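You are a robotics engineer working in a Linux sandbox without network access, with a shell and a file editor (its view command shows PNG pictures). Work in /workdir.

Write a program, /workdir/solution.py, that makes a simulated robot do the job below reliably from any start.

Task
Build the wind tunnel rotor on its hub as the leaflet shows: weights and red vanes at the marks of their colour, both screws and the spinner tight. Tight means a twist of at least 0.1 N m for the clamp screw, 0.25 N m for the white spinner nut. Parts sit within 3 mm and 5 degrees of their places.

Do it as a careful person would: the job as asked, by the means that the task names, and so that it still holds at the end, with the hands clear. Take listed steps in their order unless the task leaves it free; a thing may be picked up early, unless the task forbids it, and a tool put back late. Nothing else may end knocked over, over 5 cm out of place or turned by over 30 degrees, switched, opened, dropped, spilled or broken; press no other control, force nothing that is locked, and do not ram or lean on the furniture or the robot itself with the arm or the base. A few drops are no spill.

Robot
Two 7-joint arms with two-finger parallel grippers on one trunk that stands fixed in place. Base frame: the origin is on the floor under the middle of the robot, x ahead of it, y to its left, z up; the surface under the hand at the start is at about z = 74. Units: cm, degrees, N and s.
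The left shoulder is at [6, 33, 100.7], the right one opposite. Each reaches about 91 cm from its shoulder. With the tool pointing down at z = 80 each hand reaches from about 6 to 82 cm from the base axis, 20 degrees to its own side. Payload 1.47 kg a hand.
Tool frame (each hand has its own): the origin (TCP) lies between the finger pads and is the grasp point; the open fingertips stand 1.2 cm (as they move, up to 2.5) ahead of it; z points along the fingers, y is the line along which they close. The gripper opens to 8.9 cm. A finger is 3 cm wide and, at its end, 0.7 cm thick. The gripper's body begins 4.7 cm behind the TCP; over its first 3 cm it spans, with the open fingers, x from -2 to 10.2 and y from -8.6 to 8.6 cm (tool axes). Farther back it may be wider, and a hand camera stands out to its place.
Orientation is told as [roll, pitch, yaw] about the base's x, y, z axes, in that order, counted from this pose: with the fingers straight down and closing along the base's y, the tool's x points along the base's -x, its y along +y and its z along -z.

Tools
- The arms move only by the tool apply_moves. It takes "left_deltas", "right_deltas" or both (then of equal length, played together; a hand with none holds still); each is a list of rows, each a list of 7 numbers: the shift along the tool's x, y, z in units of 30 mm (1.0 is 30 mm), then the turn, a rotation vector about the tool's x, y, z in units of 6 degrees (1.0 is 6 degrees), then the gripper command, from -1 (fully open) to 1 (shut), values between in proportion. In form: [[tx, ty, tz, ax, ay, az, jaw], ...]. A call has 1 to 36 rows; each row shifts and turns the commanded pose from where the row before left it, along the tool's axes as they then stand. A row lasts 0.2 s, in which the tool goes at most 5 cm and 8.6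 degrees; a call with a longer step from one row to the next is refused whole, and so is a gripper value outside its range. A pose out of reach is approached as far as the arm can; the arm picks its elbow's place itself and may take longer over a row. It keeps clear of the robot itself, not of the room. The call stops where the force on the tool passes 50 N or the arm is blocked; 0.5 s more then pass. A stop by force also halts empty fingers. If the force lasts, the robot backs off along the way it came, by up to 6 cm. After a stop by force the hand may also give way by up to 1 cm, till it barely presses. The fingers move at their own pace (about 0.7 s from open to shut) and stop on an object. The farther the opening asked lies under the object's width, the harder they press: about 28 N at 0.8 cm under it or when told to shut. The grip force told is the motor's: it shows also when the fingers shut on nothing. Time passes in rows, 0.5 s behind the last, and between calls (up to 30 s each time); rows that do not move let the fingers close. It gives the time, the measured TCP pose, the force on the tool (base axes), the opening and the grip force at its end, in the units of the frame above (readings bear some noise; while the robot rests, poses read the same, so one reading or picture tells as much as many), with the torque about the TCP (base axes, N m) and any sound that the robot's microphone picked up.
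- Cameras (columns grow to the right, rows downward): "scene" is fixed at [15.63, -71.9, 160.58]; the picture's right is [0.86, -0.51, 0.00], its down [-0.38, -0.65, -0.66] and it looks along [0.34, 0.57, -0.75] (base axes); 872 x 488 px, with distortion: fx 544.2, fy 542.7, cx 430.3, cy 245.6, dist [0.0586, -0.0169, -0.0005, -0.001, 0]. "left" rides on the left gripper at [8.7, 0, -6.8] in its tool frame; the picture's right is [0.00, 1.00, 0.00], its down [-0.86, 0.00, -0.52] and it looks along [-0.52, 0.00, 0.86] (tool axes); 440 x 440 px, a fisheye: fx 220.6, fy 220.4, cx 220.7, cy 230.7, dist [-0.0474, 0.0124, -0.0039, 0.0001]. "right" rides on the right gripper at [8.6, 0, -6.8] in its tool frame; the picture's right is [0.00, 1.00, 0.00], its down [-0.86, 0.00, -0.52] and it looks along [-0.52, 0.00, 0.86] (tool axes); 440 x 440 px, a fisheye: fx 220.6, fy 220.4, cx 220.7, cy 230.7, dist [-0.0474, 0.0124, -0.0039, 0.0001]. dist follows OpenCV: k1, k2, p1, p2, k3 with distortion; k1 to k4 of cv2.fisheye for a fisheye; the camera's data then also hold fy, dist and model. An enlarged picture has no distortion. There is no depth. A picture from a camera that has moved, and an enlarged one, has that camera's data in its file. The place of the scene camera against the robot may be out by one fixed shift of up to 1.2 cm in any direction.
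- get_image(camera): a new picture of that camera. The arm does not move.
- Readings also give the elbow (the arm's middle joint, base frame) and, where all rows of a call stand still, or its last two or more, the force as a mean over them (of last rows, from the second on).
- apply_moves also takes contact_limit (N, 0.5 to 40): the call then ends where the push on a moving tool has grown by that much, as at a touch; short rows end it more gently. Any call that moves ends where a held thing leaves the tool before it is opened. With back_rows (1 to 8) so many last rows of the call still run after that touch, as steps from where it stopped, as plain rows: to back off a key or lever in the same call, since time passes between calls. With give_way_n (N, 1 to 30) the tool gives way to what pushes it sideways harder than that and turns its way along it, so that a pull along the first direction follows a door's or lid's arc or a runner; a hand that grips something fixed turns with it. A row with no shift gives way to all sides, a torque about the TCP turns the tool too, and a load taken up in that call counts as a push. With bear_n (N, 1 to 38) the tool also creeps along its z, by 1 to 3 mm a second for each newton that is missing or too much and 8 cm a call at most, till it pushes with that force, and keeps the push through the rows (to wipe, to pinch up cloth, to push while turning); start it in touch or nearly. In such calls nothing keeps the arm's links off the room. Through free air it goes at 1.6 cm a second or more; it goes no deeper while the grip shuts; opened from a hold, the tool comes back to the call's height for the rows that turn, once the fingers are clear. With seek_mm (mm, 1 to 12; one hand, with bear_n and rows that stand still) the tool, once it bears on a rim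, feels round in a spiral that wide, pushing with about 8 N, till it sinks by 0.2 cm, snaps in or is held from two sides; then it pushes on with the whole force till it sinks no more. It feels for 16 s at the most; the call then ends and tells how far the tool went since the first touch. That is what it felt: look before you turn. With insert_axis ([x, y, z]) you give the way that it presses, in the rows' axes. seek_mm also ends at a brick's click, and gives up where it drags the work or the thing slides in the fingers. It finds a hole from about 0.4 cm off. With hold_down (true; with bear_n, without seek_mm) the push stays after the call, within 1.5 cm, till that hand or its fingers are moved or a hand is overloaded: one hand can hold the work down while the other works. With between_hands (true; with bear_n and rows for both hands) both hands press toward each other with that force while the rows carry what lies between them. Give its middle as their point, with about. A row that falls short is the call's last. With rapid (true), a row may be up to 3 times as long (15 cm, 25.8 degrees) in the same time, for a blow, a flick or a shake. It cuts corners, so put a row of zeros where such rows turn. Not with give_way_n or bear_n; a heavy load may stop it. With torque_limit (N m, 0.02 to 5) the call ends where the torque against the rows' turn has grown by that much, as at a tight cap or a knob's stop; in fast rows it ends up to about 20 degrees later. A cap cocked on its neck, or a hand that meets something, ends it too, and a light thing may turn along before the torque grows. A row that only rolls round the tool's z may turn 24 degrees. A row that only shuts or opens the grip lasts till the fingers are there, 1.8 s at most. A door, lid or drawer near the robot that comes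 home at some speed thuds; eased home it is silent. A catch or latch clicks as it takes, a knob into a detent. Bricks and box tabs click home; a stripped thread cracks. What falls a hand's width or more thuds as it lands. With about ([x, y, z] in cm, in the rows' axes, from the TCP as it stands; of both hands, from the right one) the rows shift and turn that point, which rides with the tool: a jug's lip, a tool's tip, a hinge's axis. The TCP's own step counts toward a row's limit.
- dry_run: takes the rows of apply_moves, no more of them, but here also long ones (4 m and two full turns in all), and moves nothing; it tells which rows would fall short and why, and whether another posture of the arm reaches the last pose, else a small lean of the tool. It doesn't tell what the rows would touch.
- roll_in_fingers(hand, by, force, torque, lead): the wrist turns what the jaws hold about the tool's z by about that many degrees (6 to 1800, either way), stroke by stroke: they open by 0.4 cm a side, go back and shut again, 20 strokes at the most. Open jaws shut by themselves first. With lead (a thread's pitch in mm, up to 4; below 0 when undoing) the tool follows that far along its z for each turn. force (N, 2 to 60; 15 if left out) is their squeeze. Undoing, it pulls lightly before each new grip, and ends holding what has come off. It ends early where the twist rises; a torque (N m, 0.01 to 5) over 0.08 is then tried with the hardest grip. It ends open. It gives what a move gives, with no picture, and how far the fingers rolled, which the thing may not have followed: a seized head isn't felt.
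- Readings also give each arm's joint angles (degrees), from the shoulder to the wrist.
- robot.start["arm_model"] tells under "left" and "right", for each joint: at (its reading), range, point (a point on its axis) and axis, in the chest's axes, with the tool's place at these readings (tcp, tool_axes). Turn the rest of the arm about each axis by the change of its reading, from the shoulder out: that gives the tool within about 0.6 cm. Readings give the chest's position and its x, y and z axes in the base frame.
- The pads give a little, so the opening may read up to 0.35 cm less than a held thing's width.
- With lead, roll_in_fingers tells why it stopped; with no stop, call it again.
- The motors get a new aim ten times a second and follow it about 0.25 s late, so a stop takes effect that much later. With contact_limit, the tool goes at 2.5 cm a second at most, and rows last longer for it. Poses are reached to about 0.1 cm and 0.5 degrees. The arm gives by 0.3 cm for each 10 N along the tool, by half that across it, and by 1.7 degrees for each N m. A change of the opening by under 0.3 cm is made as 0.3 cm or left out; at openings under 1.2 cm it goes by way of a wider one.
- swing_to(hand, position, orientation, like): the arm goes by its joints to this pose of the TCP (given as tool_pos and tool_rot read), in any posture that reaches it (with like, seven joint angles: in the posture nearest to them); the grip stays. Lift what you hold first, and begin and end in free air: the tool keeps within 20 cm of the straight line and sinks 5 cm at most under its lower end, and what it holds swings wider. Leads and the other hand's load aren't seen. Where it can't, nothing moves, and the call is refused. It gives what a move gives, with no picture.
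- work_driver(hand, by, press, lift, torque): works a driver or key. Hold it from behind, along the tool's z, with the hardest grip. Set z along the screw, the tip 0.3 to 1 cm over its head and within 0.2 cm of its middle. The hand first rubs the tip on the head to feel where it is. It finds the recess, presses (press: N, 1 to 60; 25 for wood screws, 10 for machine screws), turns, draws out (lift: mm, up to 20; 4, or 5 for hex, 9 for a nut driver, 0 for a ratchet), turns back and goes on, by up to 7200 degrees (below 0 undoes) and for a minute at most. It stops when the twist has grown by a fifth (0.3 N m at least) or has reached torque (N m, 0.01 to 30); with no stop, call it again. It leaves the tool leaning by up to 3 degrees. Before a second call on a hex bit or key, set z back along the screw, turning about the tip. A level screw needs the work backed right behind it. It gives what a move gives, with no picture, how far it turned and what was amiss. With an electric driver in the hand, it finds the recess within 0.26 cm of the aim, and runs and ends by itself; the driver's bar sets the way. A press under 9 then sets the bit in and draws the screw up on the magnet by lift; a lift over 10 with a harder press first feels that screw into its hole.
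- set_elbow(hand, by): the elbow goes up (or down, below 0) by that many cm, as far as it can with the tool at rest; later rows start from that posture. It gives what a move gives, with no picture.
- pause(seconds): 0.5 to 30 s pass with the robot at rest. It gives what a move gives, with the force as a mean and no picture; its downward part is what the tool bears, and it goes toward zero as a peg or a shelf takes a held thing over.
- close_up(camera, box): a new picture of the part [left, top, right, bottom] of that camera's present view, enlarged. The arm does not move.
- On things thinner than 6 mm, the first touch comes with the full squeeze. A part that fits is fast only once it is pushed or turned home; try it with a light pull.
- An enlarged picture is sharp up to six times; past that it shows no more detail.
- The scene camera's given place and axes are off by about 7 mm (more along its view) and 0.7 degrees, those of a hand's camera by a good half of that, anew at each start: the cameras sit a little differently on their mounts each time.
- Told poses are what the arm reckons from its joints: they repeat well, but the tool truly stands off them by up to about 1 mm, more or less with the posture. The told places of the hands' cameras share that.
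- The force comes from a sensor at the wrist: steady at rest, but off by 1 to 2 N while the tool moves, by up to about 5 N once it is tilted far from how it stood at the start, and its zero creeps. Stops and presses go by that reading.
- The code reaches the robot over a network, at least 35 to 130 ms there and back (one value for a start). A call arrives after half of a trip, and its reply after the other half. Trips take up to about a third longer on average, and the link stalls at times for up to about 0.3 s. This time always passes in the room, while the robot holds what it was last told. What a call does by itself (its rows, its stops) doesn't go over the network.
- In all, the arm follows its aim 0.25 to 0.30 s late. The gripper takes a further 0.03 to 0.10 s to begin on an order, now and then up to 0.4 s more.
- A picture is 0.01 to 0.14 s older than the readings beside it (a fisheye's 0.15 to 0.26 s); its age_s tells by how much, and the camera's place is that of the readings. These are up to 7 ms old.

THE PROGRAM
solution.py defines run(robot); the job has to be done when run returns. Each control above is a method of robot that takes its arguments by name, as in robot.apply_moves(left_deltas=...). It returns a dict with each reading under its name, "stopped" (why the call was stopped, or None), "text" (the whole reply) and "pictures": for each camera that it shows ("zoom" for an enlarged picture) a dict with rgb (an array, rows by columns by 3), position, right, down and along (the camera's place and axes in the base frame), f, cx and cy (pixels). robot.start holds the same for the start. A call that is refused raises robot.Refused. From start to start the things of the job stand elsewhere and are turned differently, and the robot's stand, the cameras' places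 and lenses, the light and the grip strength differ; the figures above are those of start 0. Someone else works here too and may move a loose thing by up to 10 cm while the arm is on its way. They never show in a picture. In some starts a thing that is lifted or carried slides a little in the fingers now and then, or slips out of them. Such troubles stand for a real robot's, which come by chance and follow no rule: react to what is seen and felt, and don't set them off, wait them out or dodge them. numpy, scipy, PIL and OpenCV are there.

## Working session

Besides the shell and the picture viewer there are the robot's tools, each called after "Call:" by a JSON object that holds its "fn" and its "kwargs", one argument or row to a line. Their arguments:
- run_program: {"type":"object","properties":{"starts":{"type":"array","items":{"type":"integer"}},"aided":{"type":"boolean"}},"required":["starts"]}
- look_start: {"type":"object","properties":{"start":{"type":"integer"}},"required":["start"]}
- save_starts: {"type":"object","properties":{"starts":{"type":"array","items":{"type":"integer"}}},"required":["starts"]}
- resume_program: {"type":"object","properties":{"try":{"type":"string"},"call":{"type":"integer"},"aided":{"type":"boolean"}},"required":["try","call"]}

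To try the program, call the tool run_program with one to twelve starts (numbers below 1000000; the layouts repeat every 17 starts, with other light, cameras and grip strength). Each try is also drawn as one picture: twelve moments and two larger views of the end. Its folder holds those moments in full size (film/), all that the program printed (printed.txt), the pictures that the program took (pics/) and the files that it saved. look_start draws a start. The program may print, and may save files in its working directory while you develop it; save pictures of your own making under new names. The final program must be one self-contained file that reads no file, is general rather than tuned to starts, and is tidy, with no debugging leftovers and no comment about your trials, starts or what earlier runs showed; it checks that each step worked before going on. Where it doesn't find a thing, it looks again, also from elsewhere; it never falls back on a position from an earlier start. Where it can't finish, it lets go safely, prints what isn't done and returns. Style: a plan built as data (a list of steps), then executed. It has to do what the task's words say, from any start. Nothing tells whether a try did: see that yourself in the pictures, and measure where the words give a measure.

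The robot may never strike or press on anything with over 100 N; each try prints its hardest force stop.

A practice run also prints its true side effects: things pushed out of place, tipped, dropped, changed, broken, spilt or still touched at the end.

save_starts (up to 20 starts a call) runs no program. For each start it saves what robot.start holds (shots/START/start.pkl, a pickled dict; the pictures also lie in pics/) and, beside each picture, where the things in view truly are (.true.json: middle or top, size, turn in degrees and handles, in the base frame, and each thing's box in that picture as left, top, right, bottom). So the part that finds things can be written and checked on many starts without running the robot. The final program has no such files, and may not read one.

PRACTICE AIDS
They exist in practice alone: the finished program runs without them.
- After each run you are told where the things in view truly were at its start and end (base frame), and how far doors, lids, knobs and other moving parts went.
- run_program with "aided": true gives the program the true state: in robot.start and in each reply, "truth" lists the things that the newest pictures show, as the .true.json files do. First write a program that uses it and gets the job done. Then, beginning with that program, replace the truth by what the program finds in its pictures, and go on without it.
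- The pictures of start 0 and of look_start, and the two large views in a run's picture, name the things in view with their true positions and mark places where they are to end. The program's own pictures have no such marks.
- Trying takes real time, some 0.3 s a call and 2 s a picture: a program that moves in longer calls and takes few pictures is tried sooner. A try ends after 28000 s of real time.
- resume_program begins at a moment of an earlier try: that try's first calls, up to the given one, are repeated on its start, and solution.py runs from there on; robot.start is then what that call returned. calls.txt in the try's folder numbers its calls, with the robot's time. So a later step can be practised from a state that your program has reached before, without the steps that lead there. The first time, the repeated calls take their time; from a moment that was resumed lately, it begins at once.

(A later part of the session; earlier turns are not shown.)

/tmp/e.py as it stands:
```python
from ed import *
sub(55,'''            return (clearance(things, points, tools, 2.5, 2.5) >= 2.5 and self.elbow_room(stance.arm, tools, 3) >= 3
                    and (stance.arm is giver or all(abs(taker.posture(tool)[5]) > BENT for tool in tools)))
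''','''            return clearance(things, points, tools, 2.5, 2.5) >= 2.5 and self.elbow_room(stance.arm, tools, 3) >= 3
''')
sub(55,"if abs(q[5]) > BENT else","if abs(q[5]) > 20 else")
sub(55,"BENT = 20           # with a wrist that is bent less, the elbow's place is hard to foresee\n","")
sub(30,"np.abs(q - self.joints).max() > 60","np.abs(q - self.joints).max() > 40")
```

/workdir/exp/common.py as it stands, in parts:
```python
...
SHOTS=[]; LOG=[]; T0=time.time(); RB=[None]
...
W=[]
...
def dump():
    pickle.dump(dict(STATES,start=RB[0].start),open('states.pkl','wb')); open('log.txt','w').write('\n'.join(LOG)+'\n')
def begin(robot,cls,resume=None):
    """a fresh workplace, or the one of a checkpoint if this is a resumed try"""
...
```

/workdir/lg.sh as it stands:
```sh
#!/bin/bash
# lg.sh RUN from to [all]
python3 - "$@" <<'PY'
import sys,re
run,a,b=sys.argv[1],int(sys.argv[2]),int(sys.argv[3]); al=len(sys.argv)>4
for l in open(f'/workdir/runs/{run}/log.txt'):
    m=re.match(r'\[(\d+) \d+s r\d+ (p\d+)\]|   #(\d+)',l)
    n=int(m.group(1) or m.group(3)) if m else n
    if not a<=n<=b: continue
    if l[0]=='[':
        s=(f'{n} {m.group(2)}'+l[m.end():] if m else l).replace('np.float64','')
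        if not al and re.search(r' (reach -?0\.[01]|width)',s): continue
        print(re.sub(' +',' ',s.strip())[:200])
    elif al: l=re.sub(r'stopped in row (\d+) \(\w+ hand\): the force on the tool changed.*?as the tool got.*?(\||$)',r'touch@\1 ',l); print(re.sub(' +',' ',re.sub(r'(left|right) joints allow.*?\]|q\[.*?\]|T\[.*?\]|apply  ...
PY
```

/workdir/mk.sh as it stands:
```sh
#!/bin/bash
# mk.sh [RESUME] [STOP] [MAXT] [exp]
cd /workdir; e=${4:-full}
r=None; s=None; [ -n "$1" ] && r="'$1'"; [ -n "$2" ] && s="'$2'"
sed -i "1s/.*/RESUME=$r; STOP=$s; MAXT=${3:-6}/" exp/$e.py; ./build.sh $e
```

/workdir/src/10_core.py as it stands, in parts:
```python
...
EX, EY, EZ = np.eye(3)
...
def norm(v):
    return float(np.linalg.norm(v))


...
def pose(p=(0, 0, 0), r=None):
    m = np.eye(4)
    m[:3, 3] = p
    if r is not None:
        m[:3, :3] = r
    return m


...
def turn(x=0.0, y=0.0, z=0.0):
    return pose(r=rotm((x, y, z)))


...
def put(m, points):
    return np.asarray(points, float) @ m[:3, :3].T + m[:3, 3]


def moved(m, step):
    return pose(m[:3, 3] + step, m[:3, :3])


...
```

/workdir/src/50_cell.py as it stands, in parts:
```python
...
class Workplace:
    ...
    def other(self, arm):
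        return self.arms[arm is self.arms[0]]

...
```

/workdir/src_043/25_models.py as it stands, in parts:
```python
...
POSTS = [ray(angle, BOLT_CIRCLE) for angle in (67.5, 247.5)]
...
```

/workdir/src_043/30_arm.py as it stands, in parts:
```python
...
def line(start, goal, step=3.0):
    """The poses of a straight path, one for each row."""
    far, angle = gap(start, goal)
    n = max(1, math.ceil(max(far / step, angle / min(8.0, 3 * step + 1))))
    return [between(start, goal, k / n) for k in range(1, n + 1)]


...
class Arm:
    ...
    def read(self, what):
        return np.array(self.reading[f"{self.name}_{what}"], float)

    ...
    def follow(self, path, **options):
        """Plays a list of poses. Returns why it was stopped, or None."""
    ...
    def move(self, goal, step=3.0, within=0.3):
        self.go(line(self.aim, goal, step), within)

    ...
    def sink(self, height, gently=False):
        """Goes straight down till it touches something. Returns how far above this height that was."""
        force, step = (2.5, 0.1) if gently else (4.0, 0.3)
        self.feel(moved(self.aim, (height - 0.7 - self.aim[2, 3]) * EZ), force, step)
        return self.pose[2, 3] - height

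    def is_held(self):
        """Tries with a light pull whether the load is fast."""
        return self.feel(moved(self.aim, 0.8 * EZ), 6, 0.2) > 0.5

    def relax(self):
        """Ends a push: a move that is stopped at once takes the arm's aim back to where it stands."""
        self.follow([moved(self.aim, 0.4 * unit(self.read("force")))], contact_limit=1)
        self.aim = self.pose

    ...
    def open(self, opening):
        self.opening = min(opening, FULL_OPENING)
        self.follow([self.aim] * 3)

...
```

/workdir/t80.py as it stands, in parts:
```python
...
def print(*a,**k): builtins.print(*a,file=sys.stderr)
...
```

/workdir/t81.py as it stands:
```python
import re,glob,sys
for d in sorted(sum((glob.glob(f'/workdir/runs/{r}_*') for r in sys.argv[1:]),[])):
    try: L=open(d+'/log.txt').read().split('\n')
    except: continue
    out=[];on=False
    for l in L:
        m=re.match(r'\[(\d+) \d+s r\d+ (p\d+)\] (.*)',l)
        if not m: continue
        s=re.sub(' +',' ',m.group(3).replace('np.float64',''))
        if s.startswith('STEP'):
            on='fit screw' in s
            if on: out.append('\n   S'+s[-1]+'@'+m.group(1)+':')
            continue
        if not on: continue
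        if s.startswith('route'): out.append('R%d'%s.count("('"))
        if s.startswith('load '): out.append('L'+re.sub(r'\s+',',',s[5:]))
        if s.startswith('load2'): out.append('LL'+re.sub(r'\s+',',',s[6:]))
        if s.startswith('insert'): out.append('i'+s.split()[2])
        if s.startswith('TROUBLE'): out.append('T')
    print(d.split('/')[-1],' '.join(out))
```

```bash
cd /workdir && python3 t81.py 043 | cut -c1-260; ./lg.sh 043_start125 305 312 a | cut -c1-200;  ./lg.sh 043_start119 596 660 a | grep -v "contact_limit: 2.5" | cut -c1-130 | head -50
```

```text
043_start113 
043_start114 
   S1@533: R1 L[-0.06,-0.02,-0.08],0.00,1.00 i-0.08 
   S2@548: R1 L[,0.06,-0.05,0.09],0.00,1.00 i-0.07
043_start115 
043_start117 
   S1@587: R1 L[-0.08,0.03,-0.12],0.00,0.95 i0.03 
   S2@602: R1 L[-0.05,0.05,-0.06],0.00,1.00 i-0.09 i-0.14 i-0.05 i0.03 i0.50 i0.49 i0.49 i0.39 i-0.03 i0.49 i0.50 i0.47 i0.50 L[-0.09,-0.02,-0.13],0.00,0.62 LL[-0.09,-0.23,-0.06],0.07,0.88,1 i0.50 i0.54 i0.46 i-0.14 i0.36 i0.48 i0.46 i0.46 i0.48 i-0.16 i0.49 i
043_start119 
   S1@589: R1 L[0.03,0.01,0.07],0.00,1.00 i-0.11 i0.50 i0.06 i-0.05 i0.40 i0.02 i0.39 i0.43 i0.39 i0.44 i0.42 i0.41 i0.42 L[-0.12,0.02,-0.19],0.00,0.90 LL[,0.28,-0.36,0.07],0.05,0.67,1 i0.36 i0.35 i0.37 i0.37 i0.36 i0.38 i0.34 i0.37 i0.36 i0.37 i0.35 i0.36 i-0
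   S2@743: R1 L[-0.05,0.02,-0.02],0.00,0.98 i-0.01 i0.07
043_start121 
   S1@548: R2 L[-0.01,0.03,-0.,],0.00,0.97 i0.04 
   S2@581: R1 L[-0.1,-0.01,-0.11],0.00,0.98 i0.09
043_start122 
   S1@757: R2 L[-0.04,0.02,0.01],0.00,0.94 i0.07 
   S2@788: R1 L[-0.02,0.,0.02],0.00,0.96 i0.06
043_start123 
   S1@616: R1 L[-0.05,0.02,-0.04],0.00,1.00 i0.08 
   S2@636: R1 L[-0.06,0.03,-0.07],0.00,0.78 i-0.01
043_start124 
   S1@585: R2 L[0.02,0.05,0.1,],0.00,0.96 i0.73 i0.82 i0.82 i0.76 i0.17 i0.25 i0.78 i0.84 i0.85 i0.82 i0.23 T 
   S1@656: 
   S2@665: R1 L[-0.1,0.05,-0.07],0.00,0.98 i0.10
043_start125 
   S1@565: R2 L[-0.01,-0.01,0.,],0.00,0.92 i0.03 
   S2@599: R1 L[-0.02,-0.01,-0.02],0.00,0.91 i0.01 i0.06 i0.07
043_start126 
   S1@651: R2 L[0.03,0.02,0.07],0.00,1.00 i0.03 i0.71 T 
   S1@693: 
   S2@702: R1 L[-0.02,-0.01,0.03],0.00,1.00 i-0.02
043_start127 
   S1@640: R1 L[-0.06,-0.03,-0.08],0.00,0.96 i0.01 
   S2@653: R2 L[-0.07,-0.02,-0.02],0.00,0.97 i0.01
 #305 l 3 p[56.66 -10.53 85.81] r[-2.0 -1.1 20.5] F[-2.5 1.4 37.8] w0.0 g22.3 
 #306 l 2 p[56.65 -10.54 85.81] r[-2.0 -1.2 20.5] F[-2.8 2.4 40.0] w0.0 g22.0 
 #307 l 2 p[56.64 -10.53 85.81] r[-2.2 -1.2 20.5] F[-2.0 1.3 40.8] w0.0 g21.7 
 #308 l 1 p[56.64 -10.53 85.81] r[-2.2 -1.3 20.5] F[-2.9 2.0 42.2] w0.0 g21.9 
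 #309 l 14 p[56.68 -10.45 85.88] r[-2.3 -1.3 20.5] F[0.3 -0.2 0.7] w0.0 g22.5 stopped in row 14 (left hand): the arm was blocked; the commanded pose is now the measured one | stops so far: 1 | stopped
 #310 l 1 p[56.72 -10.47 85.88] r[-2.3 -1.3 20.6] F[-0.6 1.2 3.5] w0.0 g22.1 | stops so far: 1
 #311 l 1 contact_limit: 1 p[56.56 -10.38 86.14] r[-2.3 -1.3 20.5] F[0.5 -0.1 0.3] w0.0 g22.4 | stops so far: 1
 #312 l 5 contact_limit: 4.0 p[56.6 -10.42 85.87] r[-2.3 -1.3 20.5] F[0.1 0.3 0.6] w0.0 g23.0 touch@4 stops so far: 1 | touch@4
312 p63 pressed -0.02
 #596 r 5 contact_limit: 25 p[42.57 12.25 80.06] r[0.1 -0.1 -6.2] F[-0.7 0.4 0.5] w1.06 g27.9 
 #597 r 36 p[51.58 0.2 88.0] r[1.0 1.2 141.5] F[-0.6 0.4 0.5] w1.06 g28.0 
 #598 r 10 p[53.56 -2.37 87.68] r[-0.2 0.1 96.7] F[-0.8 0.3 0.5] w1.06 g27.5 
599 p123 load [0.03 0.01 0.07] 0.00 1.00
 #600 r 2 p[53.53 -2.3 86.26] r[0.2 -0.1 96.7] F[-0.9 0.5 0.7] w1.06 g27.9 
601 p123 insert screw -0.11 [-0.9 0.9 0.7] [-0.02 0.12]
 #602 r 6 contact_limit: 6 p[53.6 -2.32 86.07] r[0.2 -0.1 96.7] F[-0.7 0.6 0.6] w1.06 g27.4 
 #603 r 2 p[53.73 -2.46 86.29] r[-0.3 0.1 96.7] F[-1.0 0.5 0.5] w1.06 g27.9 
 #604 r 2 p[53.63 -2.32 86.25] r[-0.3 0.1 96.8] F[-0.8 0.6 0.6] w1.06 g28.4 
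605 p123 insert screw 0.50 [-0.8 0.6 0.5] [0.12 0.02]
 #606 r 6 contact_limit: 6 p[53.7 -2.39 86.6] r[-0.3 0.1 96.7] F[-0.9 0.3 0.6] w1.06 g27.8 
 #607 r 2 p[53.61 -2.21 86.14] r[0.2 -0.1 96.7] F[-0.8 0.5 0.6] w1.06 g28.3 
 #608 r 2 p[53.61 -2.22 86.28] r[0.2 -0.1 96.7] F[-0.7 0.5 0.8] w1.06 g27.9 
609 p123 insert screw 0.06 [-0.7 0.5 0.7] [0.06 0.08]
 #610 r 6 contact_limit: 6 p[53.63 -2.27 86.15] r[0.4 0.0 96.8] F[-0.7 0.4 0.4] w1.06 g27.8 
 #611 r 2 p[53.55 -2.25 86.25] r[0.0 0.2 96.8] F[-0.9 0.4 0.5] w1.06 g28.2 
 #612 r 2 p[53.44 -2.22 86.26] r[-0.2 -0.3 96.8] F[-0.9 0.4 0.5] w1.06 g28.8 
613 p123 insert screw -0.05 [-0.4 0.2 0.6] [-0.07 0.13]
 #614 r 6 contact_limit: 6 p[53.42 -2.2 86.14] r[-0.2 -0.3 96.8] F[-0.7 0.5 0.3] w1.06 g28.3 
 #615 r 2 p[53.38 -2.37 86.28] r[-0.1 0.2 96.3] F[-0.7 0.7 0.5] w1.06 g28.2 
616 p123 insert screw 0.40 [-0.4 0.7 0.6] [-0.22 0.03]
 #617 r 6 contact_limit: 6 p[53.31 -2.32 86.6] r[-0.1 0.1 96.3] F[-0.8 0.7 0.3] w1.06 g27.4 
 #618 r 2 p[53.44 -2.47 86.28] r[0.0 0.2 96.8] F[-0.8 0.4 0.6] w1.06 g27.6 
619 p123 insert screw 0.02 [-0.2 2.4 0.1] [-0.06 -0.02]
 #620 r 6 contact_limit: 6 p[53.5 -2.5 86.21] r[-0.2 0.0 96.8] F[-0.9 0.6 0.5] w1.06 g27.4 
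 #621 r 2 p[53.57 -2.64 86.3] r[-0.2 0.0 96.8] F[-0.8 0.6 0.4] w1.06 g28.1 
 #622 r 2 p[53.59 -2.54 86.29] r[0.3 -0.2 96.8] F[-0.6 0.6 0.7] w1.06 g28.2 
623 p123 insert screw 0.39 [-0.6 0.7 1.1] [ 0.12 -0.12]
 #624 r 6 contact_limit: 6 p[53.56 -2.53 86.54] r[0.3 -0.2 96.8] F[-0.9 0.5 0.5] w1.06 g27.8 
 #625 r 2 p[53.79 -2.24 86.23] r[0.0 0.5 96.8] F[-0.7 0.4 0.5] w1.06 g27.9 
626 p123 insert screw 0.43 [-1. 0.5 1.2] [0.27 0.14]
 #627 r 6 contact_limit: 6 p[53.77 -2.23 86.56] r[0.0 0.5 96.8] F[-0.9 0.5 0.6] w1.06 g27.6 
 #628 r 2 p[53.49 -2.05 86.24] r[-0.2 0.0 96.3] F[-0.7 0.5 0.6] w1.06 g27.5 
629 p123 insert screw 0.39 [-0.9 0.1 0.7] [0.01 0.3 ]
 #630 r 6 contact_limit: 6 p[53.52 -2.05 86.5] r[-0.2 0.0 96.3] F[-0.8 0.4 0.6] w1.06 g28.3 
 #631 r 2 p[53.25 -2.25 86.25] r[0.3 -0.2 96.8] F[-1.1 0.4 0.9] w1.06 g27.9 
632 p123 insert screw 0.44 [-0.8 0.5 0.9] [-0.27 0.16]
 #633 r 6 contact_limit: 6 p[53.26 -2.2 86.57] r[0.3 -0.2 96.8] F[-1.0 0.4 0.7] w1.06 g28.4 
 #634 r 2 p[53.21 -2.54 86.24] r[-0.2 0.0 96.8] F[-0.8 0.5 0.7] w1.06 g27.9 
635 p123 insert screw 0.42 [-0.7 0.7 1.1] [-0.24 -0.16]
 #636 r 6 contact_limit: 6 p[53.24 -2.51 86.55] r[-0.2 0.0 96.8] F[-0.6 0.5 0.7] w1.06 g28.4 
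 #637 r 2 p[53.4 -2.65 86.24] r[-0.2 0.0 96.8] F[-0.8 0.5 0.6] w1.06 g27.5 
 #638 r 2 p[53.51 -2.69 86.23] r[0.3 -0.2 96.8] F[-0.7 0.7 0.6] w1.06 g27.8 
639 p123 insert screw 0.41 [-0.8 0.5 0.8] [ 0.03 -0.31]
 #640 r 6 contact_limit: 6 p[53.53 -2.68 86.58] r[0.2 -0.2 96.8] F[-0.4 0.4 0.8] w1.06 g28.0 
 #641 r 2 p[53.77 -2.52 86.27] r[-0.2 0.0 96.3] F[-0.8 0.6 0.6] w1.06 g27.6 
642 p123 insert screw 0.42 [-0.7 0.5 0.9] [ 0.24 -0.14]
 #643 r 6 contact_limit: 6 p[53.76 -2.52 86.57] r[-0.2 0.0 96.3] F[-0.7 0.4 0.3] w1.06 g28.4 
 #644 r 5 contact_limit: 25 p[53.75 -2.49 88.1] r[-0.2 0.0 96.3] F[-1.0 0.5 0.5] w1.06 g28.1 
 #645 r 2 p[53.49 -2.45 87.8] r[-0.2 0.0 96.8] F[-1.0 0.5 0.6] w1.06 g28.0 
```

```bash
cd /workdir && cat build.sh && cat > exp/scr.py <<'E'
RESUME=None; STOP=None; MAXT=14
ORDER='ptr'
def run(robot):
    w=begin(robot,Job,RESUME); W.append(w)
    try:
        arm=[a for a in w.arms if 0.9<a.width<1.2][0]; arm.opening=0; arm.aim=arm.pose; arm.load=None
        o=w.other(arm); o.aim=o.pose; o.opening=o.width
        p0=arm.pose; posts=[put(arm.hub,p) for p in POSTS]; post=min(posts,key=lambda p:norm((p-p0[:3,3])[:2]))
        def test(what):
            at=(arm.pose-p0)[:3,3]; f=arm.read('force'); h=arm.is_held(); print(what,at,f,'HELD' if h else 'free')
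            if h: raise KeyError('stop')
            arm.move(moved(p0,0.7*EZ),0.5,0.06); print(' sink',round(arm.sink(p0[2,3],True),2),(arm.pose-p0)[:2,3])
        for c in ORDER:
            if c=='n': test('nothing')
            if c=='w': arm.follow([arm.aim]*8,bear_n=3); arm.relax(); test('dwell')
            if c=='p': arm.follow([arm.aim]*8,bear_n=10); arm.relax(); test('push')
            if c=='t':
                end=pose(post)@turn(z=-25)@pose(-post)@arm.aim
                arm.follow([arm.aim]*2+line(arm.aim,end,1),bear_n=3); arm.relax(); p0=arm.pose; test('twist')
            if c=='r': arm.open(1.5); arm.open(0); test('regrip')
    except Exception as e:
        print('stop' if isinstance(e,KeyError) and e.args==('stop',) else traceback.format_exc()[-900:])
    finally:
        dump(); pickle.dump(SHOTS,open('shots.pkl','wb'))
E
sed -i "2s/.*/ORDER='wptr'/" exp/scr.py; ./mk.sh 043_start119 "" 14 scr; grep -m3 -n "insert screw" runs/043_start117/log.txt runs/043_start125/log.txt runs/041_start95/log.txt | cut -c1-120
```

```text
#!/bin/bash
# build.sh [experiment]  -> solution.py
cd /workdir
if [ -n "$1" ]; then cat src/*.py exp/common.py exp/$1.py > solution.py; else cat src/*.py > solution.py; fi
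python3 -m py_compile solution.py && echo built $(wc -l < solution.py)
built 2644
runs/043_start117/log.txt:658:[599 1345s r1118 p122] insert screw 0.03 [ 0.9 -1.  -0.5] [ 0.05 -0.07]
runs/043_start117/log.txt:676:[612 1373s r1143 p125] insert screw -0.09 [ 2.9 -2.8 -2.5] [ 0.05 -0.1 ]
runs/043_start117/log.txt:682:[617 1380s r1150 p125] insert screw -0.14 [ 1.  -0.5 -3.9] [0.08 0.03]
runs/043_start125/log.txt:661:[596 1347s r1063 p119] insert screw 0.03 [0.1 0.4 0.8] [-0.01  0.08]
runs/043_start125/log.txt:681:[611 1384s r1090 p122] insert screw 0.01 [-0.3  0.3  0.6] [-0.05 -0.04]
runs/043_start125/log.txt:685:[614 1390s r1096 p122] insert screw 0.06 [-1.9 -0.2 -1.4] [-0.05 -0.05]
runs/041_start95/log.txt:721:[653 1412s r1580 p131] insert screw -0.01 [-0.3  0.6  0.2] [-0.04  0.06]
runs/041_start95/log.txt:726:[657 1417s r1588 p131] insert screw 0.58 [-0.7  0.1  0.1] [ 0.12 -0.04]
runs/041_start95/log.txt:730:[660 1422s r1594 p131] insert screw 0.55 [-0.6 -0.1  0.2] [0.12 0.1 ]
```

Call:
{"fn": "resume_program", "kwargs": {
  "try": "043_start119",
  "call": 601
}}

```text
start 119: the simulator could not run this start; take another
```

```bash
cd /workdir && export OMP_NUM_THREADS=1 && python3 final.py && wc -l solution.py && python3 -c "import ast;ast.parse(open('solution.py').read())" && diff -rq src src_043; ls
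```

```text
unused in put_back {'kind', 'seat'}
unused in is_back {'kind', 'seat'}
once only ['run']
long []
2528 lines
2527 solution.py
Files src/10_core.py and src_043/10_core.py differ
Files src/40_find.py and src_043/40_find.py differ
Files src/50_cell.py and src_043/50_cell.py differ
Files src/55_routes.py and src_043/55_routes.py differ
Files src/60_handling.py and src_043/60_handling.py differ
Files src/70_job.py and src_043/70_job.py differ
__pycache__
an.py
ba0.pkl
ba0.py
base0.py
build.sh
data
dev.py
e1.py
ed.py
exp
final.py
final_033.py
fitshape.py
fv.py
lg.sh
meas.py
meas2.py
mk.sh
mm.sh
mock.py
mont.py
mos2.py
mosaic.py
o1.txt
o2.txt
pics
pk.py
runs
sh.py
shots
solution.py
src
src_020
src_021
src_024
src_025
src_026
src_032
src_033
src_036
src_038
src_041
src_042
src_043
src_old
start0
t1.py
t10.py
t11.py
t12.py
t13.py
t14.py
t15.py
t16.py
t17.py
t2.py
t20.py
t21.py
t22.py
t23.py
t24.py
t25.py
t26.py
t27.py
t28.py
t29.py
t3.py
t30.py
t31.py
t32.py
t33.py
t34.py
t35.py
t36.py
t37.py
t38.py
t39.py
t4.py
t40.py
t41.py
t42.py
t43.py
t44.py
t45.py
t46.py
t47.py
t48.py
t49.py
t5.py
t50.py
t51.py
t52.py
t53.py
t54.py
t55.py
t56.py
t57.py
t58.py
t59.py
t6.py
t60.py
t61.py
t62.py
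t63.py
t64.py
t65.py
t66.py
t67.py
t68.py
t69.py
t7.py
t7.sh
t70.py
t71.py
t72.py
t73.py
t74.py
t75.py
t76.py
t77.py
t78.py
t79.py
t8.py
t80.py
t81.py
t82.py
t83.py
t84.py
t85.py
t9.py
top.py
v
zp.py
```

```bash
cd /workdir && cp solution.py final_045.py && cp -r src src_045 && diff -r src_043 src | head -200
```

```text
diff -r src_043/10_core.py src/10_core.py
117,120d116
< class Lost(Trouble):
<     """A thing is not where it was taken to be."""
< 
< 
diff -r src_043/40_find.py src/40_find.py
12c12
<             raise Lost("no camera gets a view of the place")
---
>             raise Trouble("no camera gets a view of the place")
29c29
<             raise Lost("the bench is not to be seen")
---
>             raise Trouble("the bench is not to be seen")
diff -r src_043/50_cell.py src/50_cell.py
212c212
<             raise Lost("the hub is not to be seen")
---
>             raise Trouble("the hub is not to be seen")
diff -r src_043/55_routes.py src/55_routes.py
166,167c166,173
<         """Routes to free places on the bench: by one hand, or else by both."""
<         for start in self.stances(thing, thing.where, sum(GRIPS[thing.kind], SPARE_GRIPS[thing.kind]))[:4]:
---
>         """Routes to free places on the bench: by one hand, or else by both.
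> 
>         A part in its slot gets no loose grip, which would twist it and jam it there.
>         """
>         holder, slots = SLOTS.get(thing.kind, (None, []))
>         in_slot = any(gap(thing.where, t.where @ slot)[0] < 0.6 for t in self.loose(holder) for slot in slots)
>         spare = [grip for grip in SPARE_GRIPS[thing.kind] if not (grip.loose and in_slot)]
>         for start in self.stances(thing, thing.where, sum(GRIPS[thing.kind], spare))[:4]:
diff -r src_043/60_handling.py src/60_handling.py
60,61c60,61
<                 raise Lost(f"the {thing.kind.name} is not where it was")
<             thing.where = where
---
>                 raise Trouble(f"the {thing.kind.name} is not where it was")
>             thing.where, idle = where, arm.read("force")
66a67
>         height = arm.pose[2, 3]
67a69,72
>         if (idle - arm.read("force"))[2] > (5.0 if thing.kind in (CLAMP, DRIVER) else 2.0):
>             arm.sink(height + 0.7)
>             self.let_go(arm)
>             raise Trouble(f"the {thing.kind.name} weighs too much, so something hangs on it")
242a248,252
>         try:
>             self.check_load(arm)
>         except Trouble:
>             if not arm.load:
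>                 raise
255,259c265,270
<     def give_up_load(self, arm):
<         """The last resort: sets the load down by feel, right where it is."""
<         if arm.load:
<             arm.sink(BENCH)
<             self.let_go(arm)
---
>     def give_up_loads(self):
>         """The last resort: sets what the hands hold down by feel, right where it is."""
>         for arm in self.arms:
>             if arm.load:
>                 arm.sink(BENCH)
>                 self.let_go(arm)
diff -r src_043/70_job.py src/70_job.py
46c46
<             raise Lost(f"no {kind.name} is to be seen")
---
>             raise Trouble(f"no {kind.name} is to be seen")
127c127
<             raise Lost("the screw is not to be made out in its hole")
---
>             raise Trouble("the screw is not to be made out in its hole")
171c171
<             raise Lost("the spinner is not on its thread")
---
>             raise Trouble("the spinner is not on its thread")
256c256
<         elif not any(attempt(robot, "free the hands", job.free_hands) for _ in range(4)):
---
>         elif not any(attempt(robot, "free the hands", way) for way in [job.free_hands] * 3 + [job.give_up_loads] * 2):
269d268
<         attempt(robot, "let go", job.give_up_load, arm)
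```

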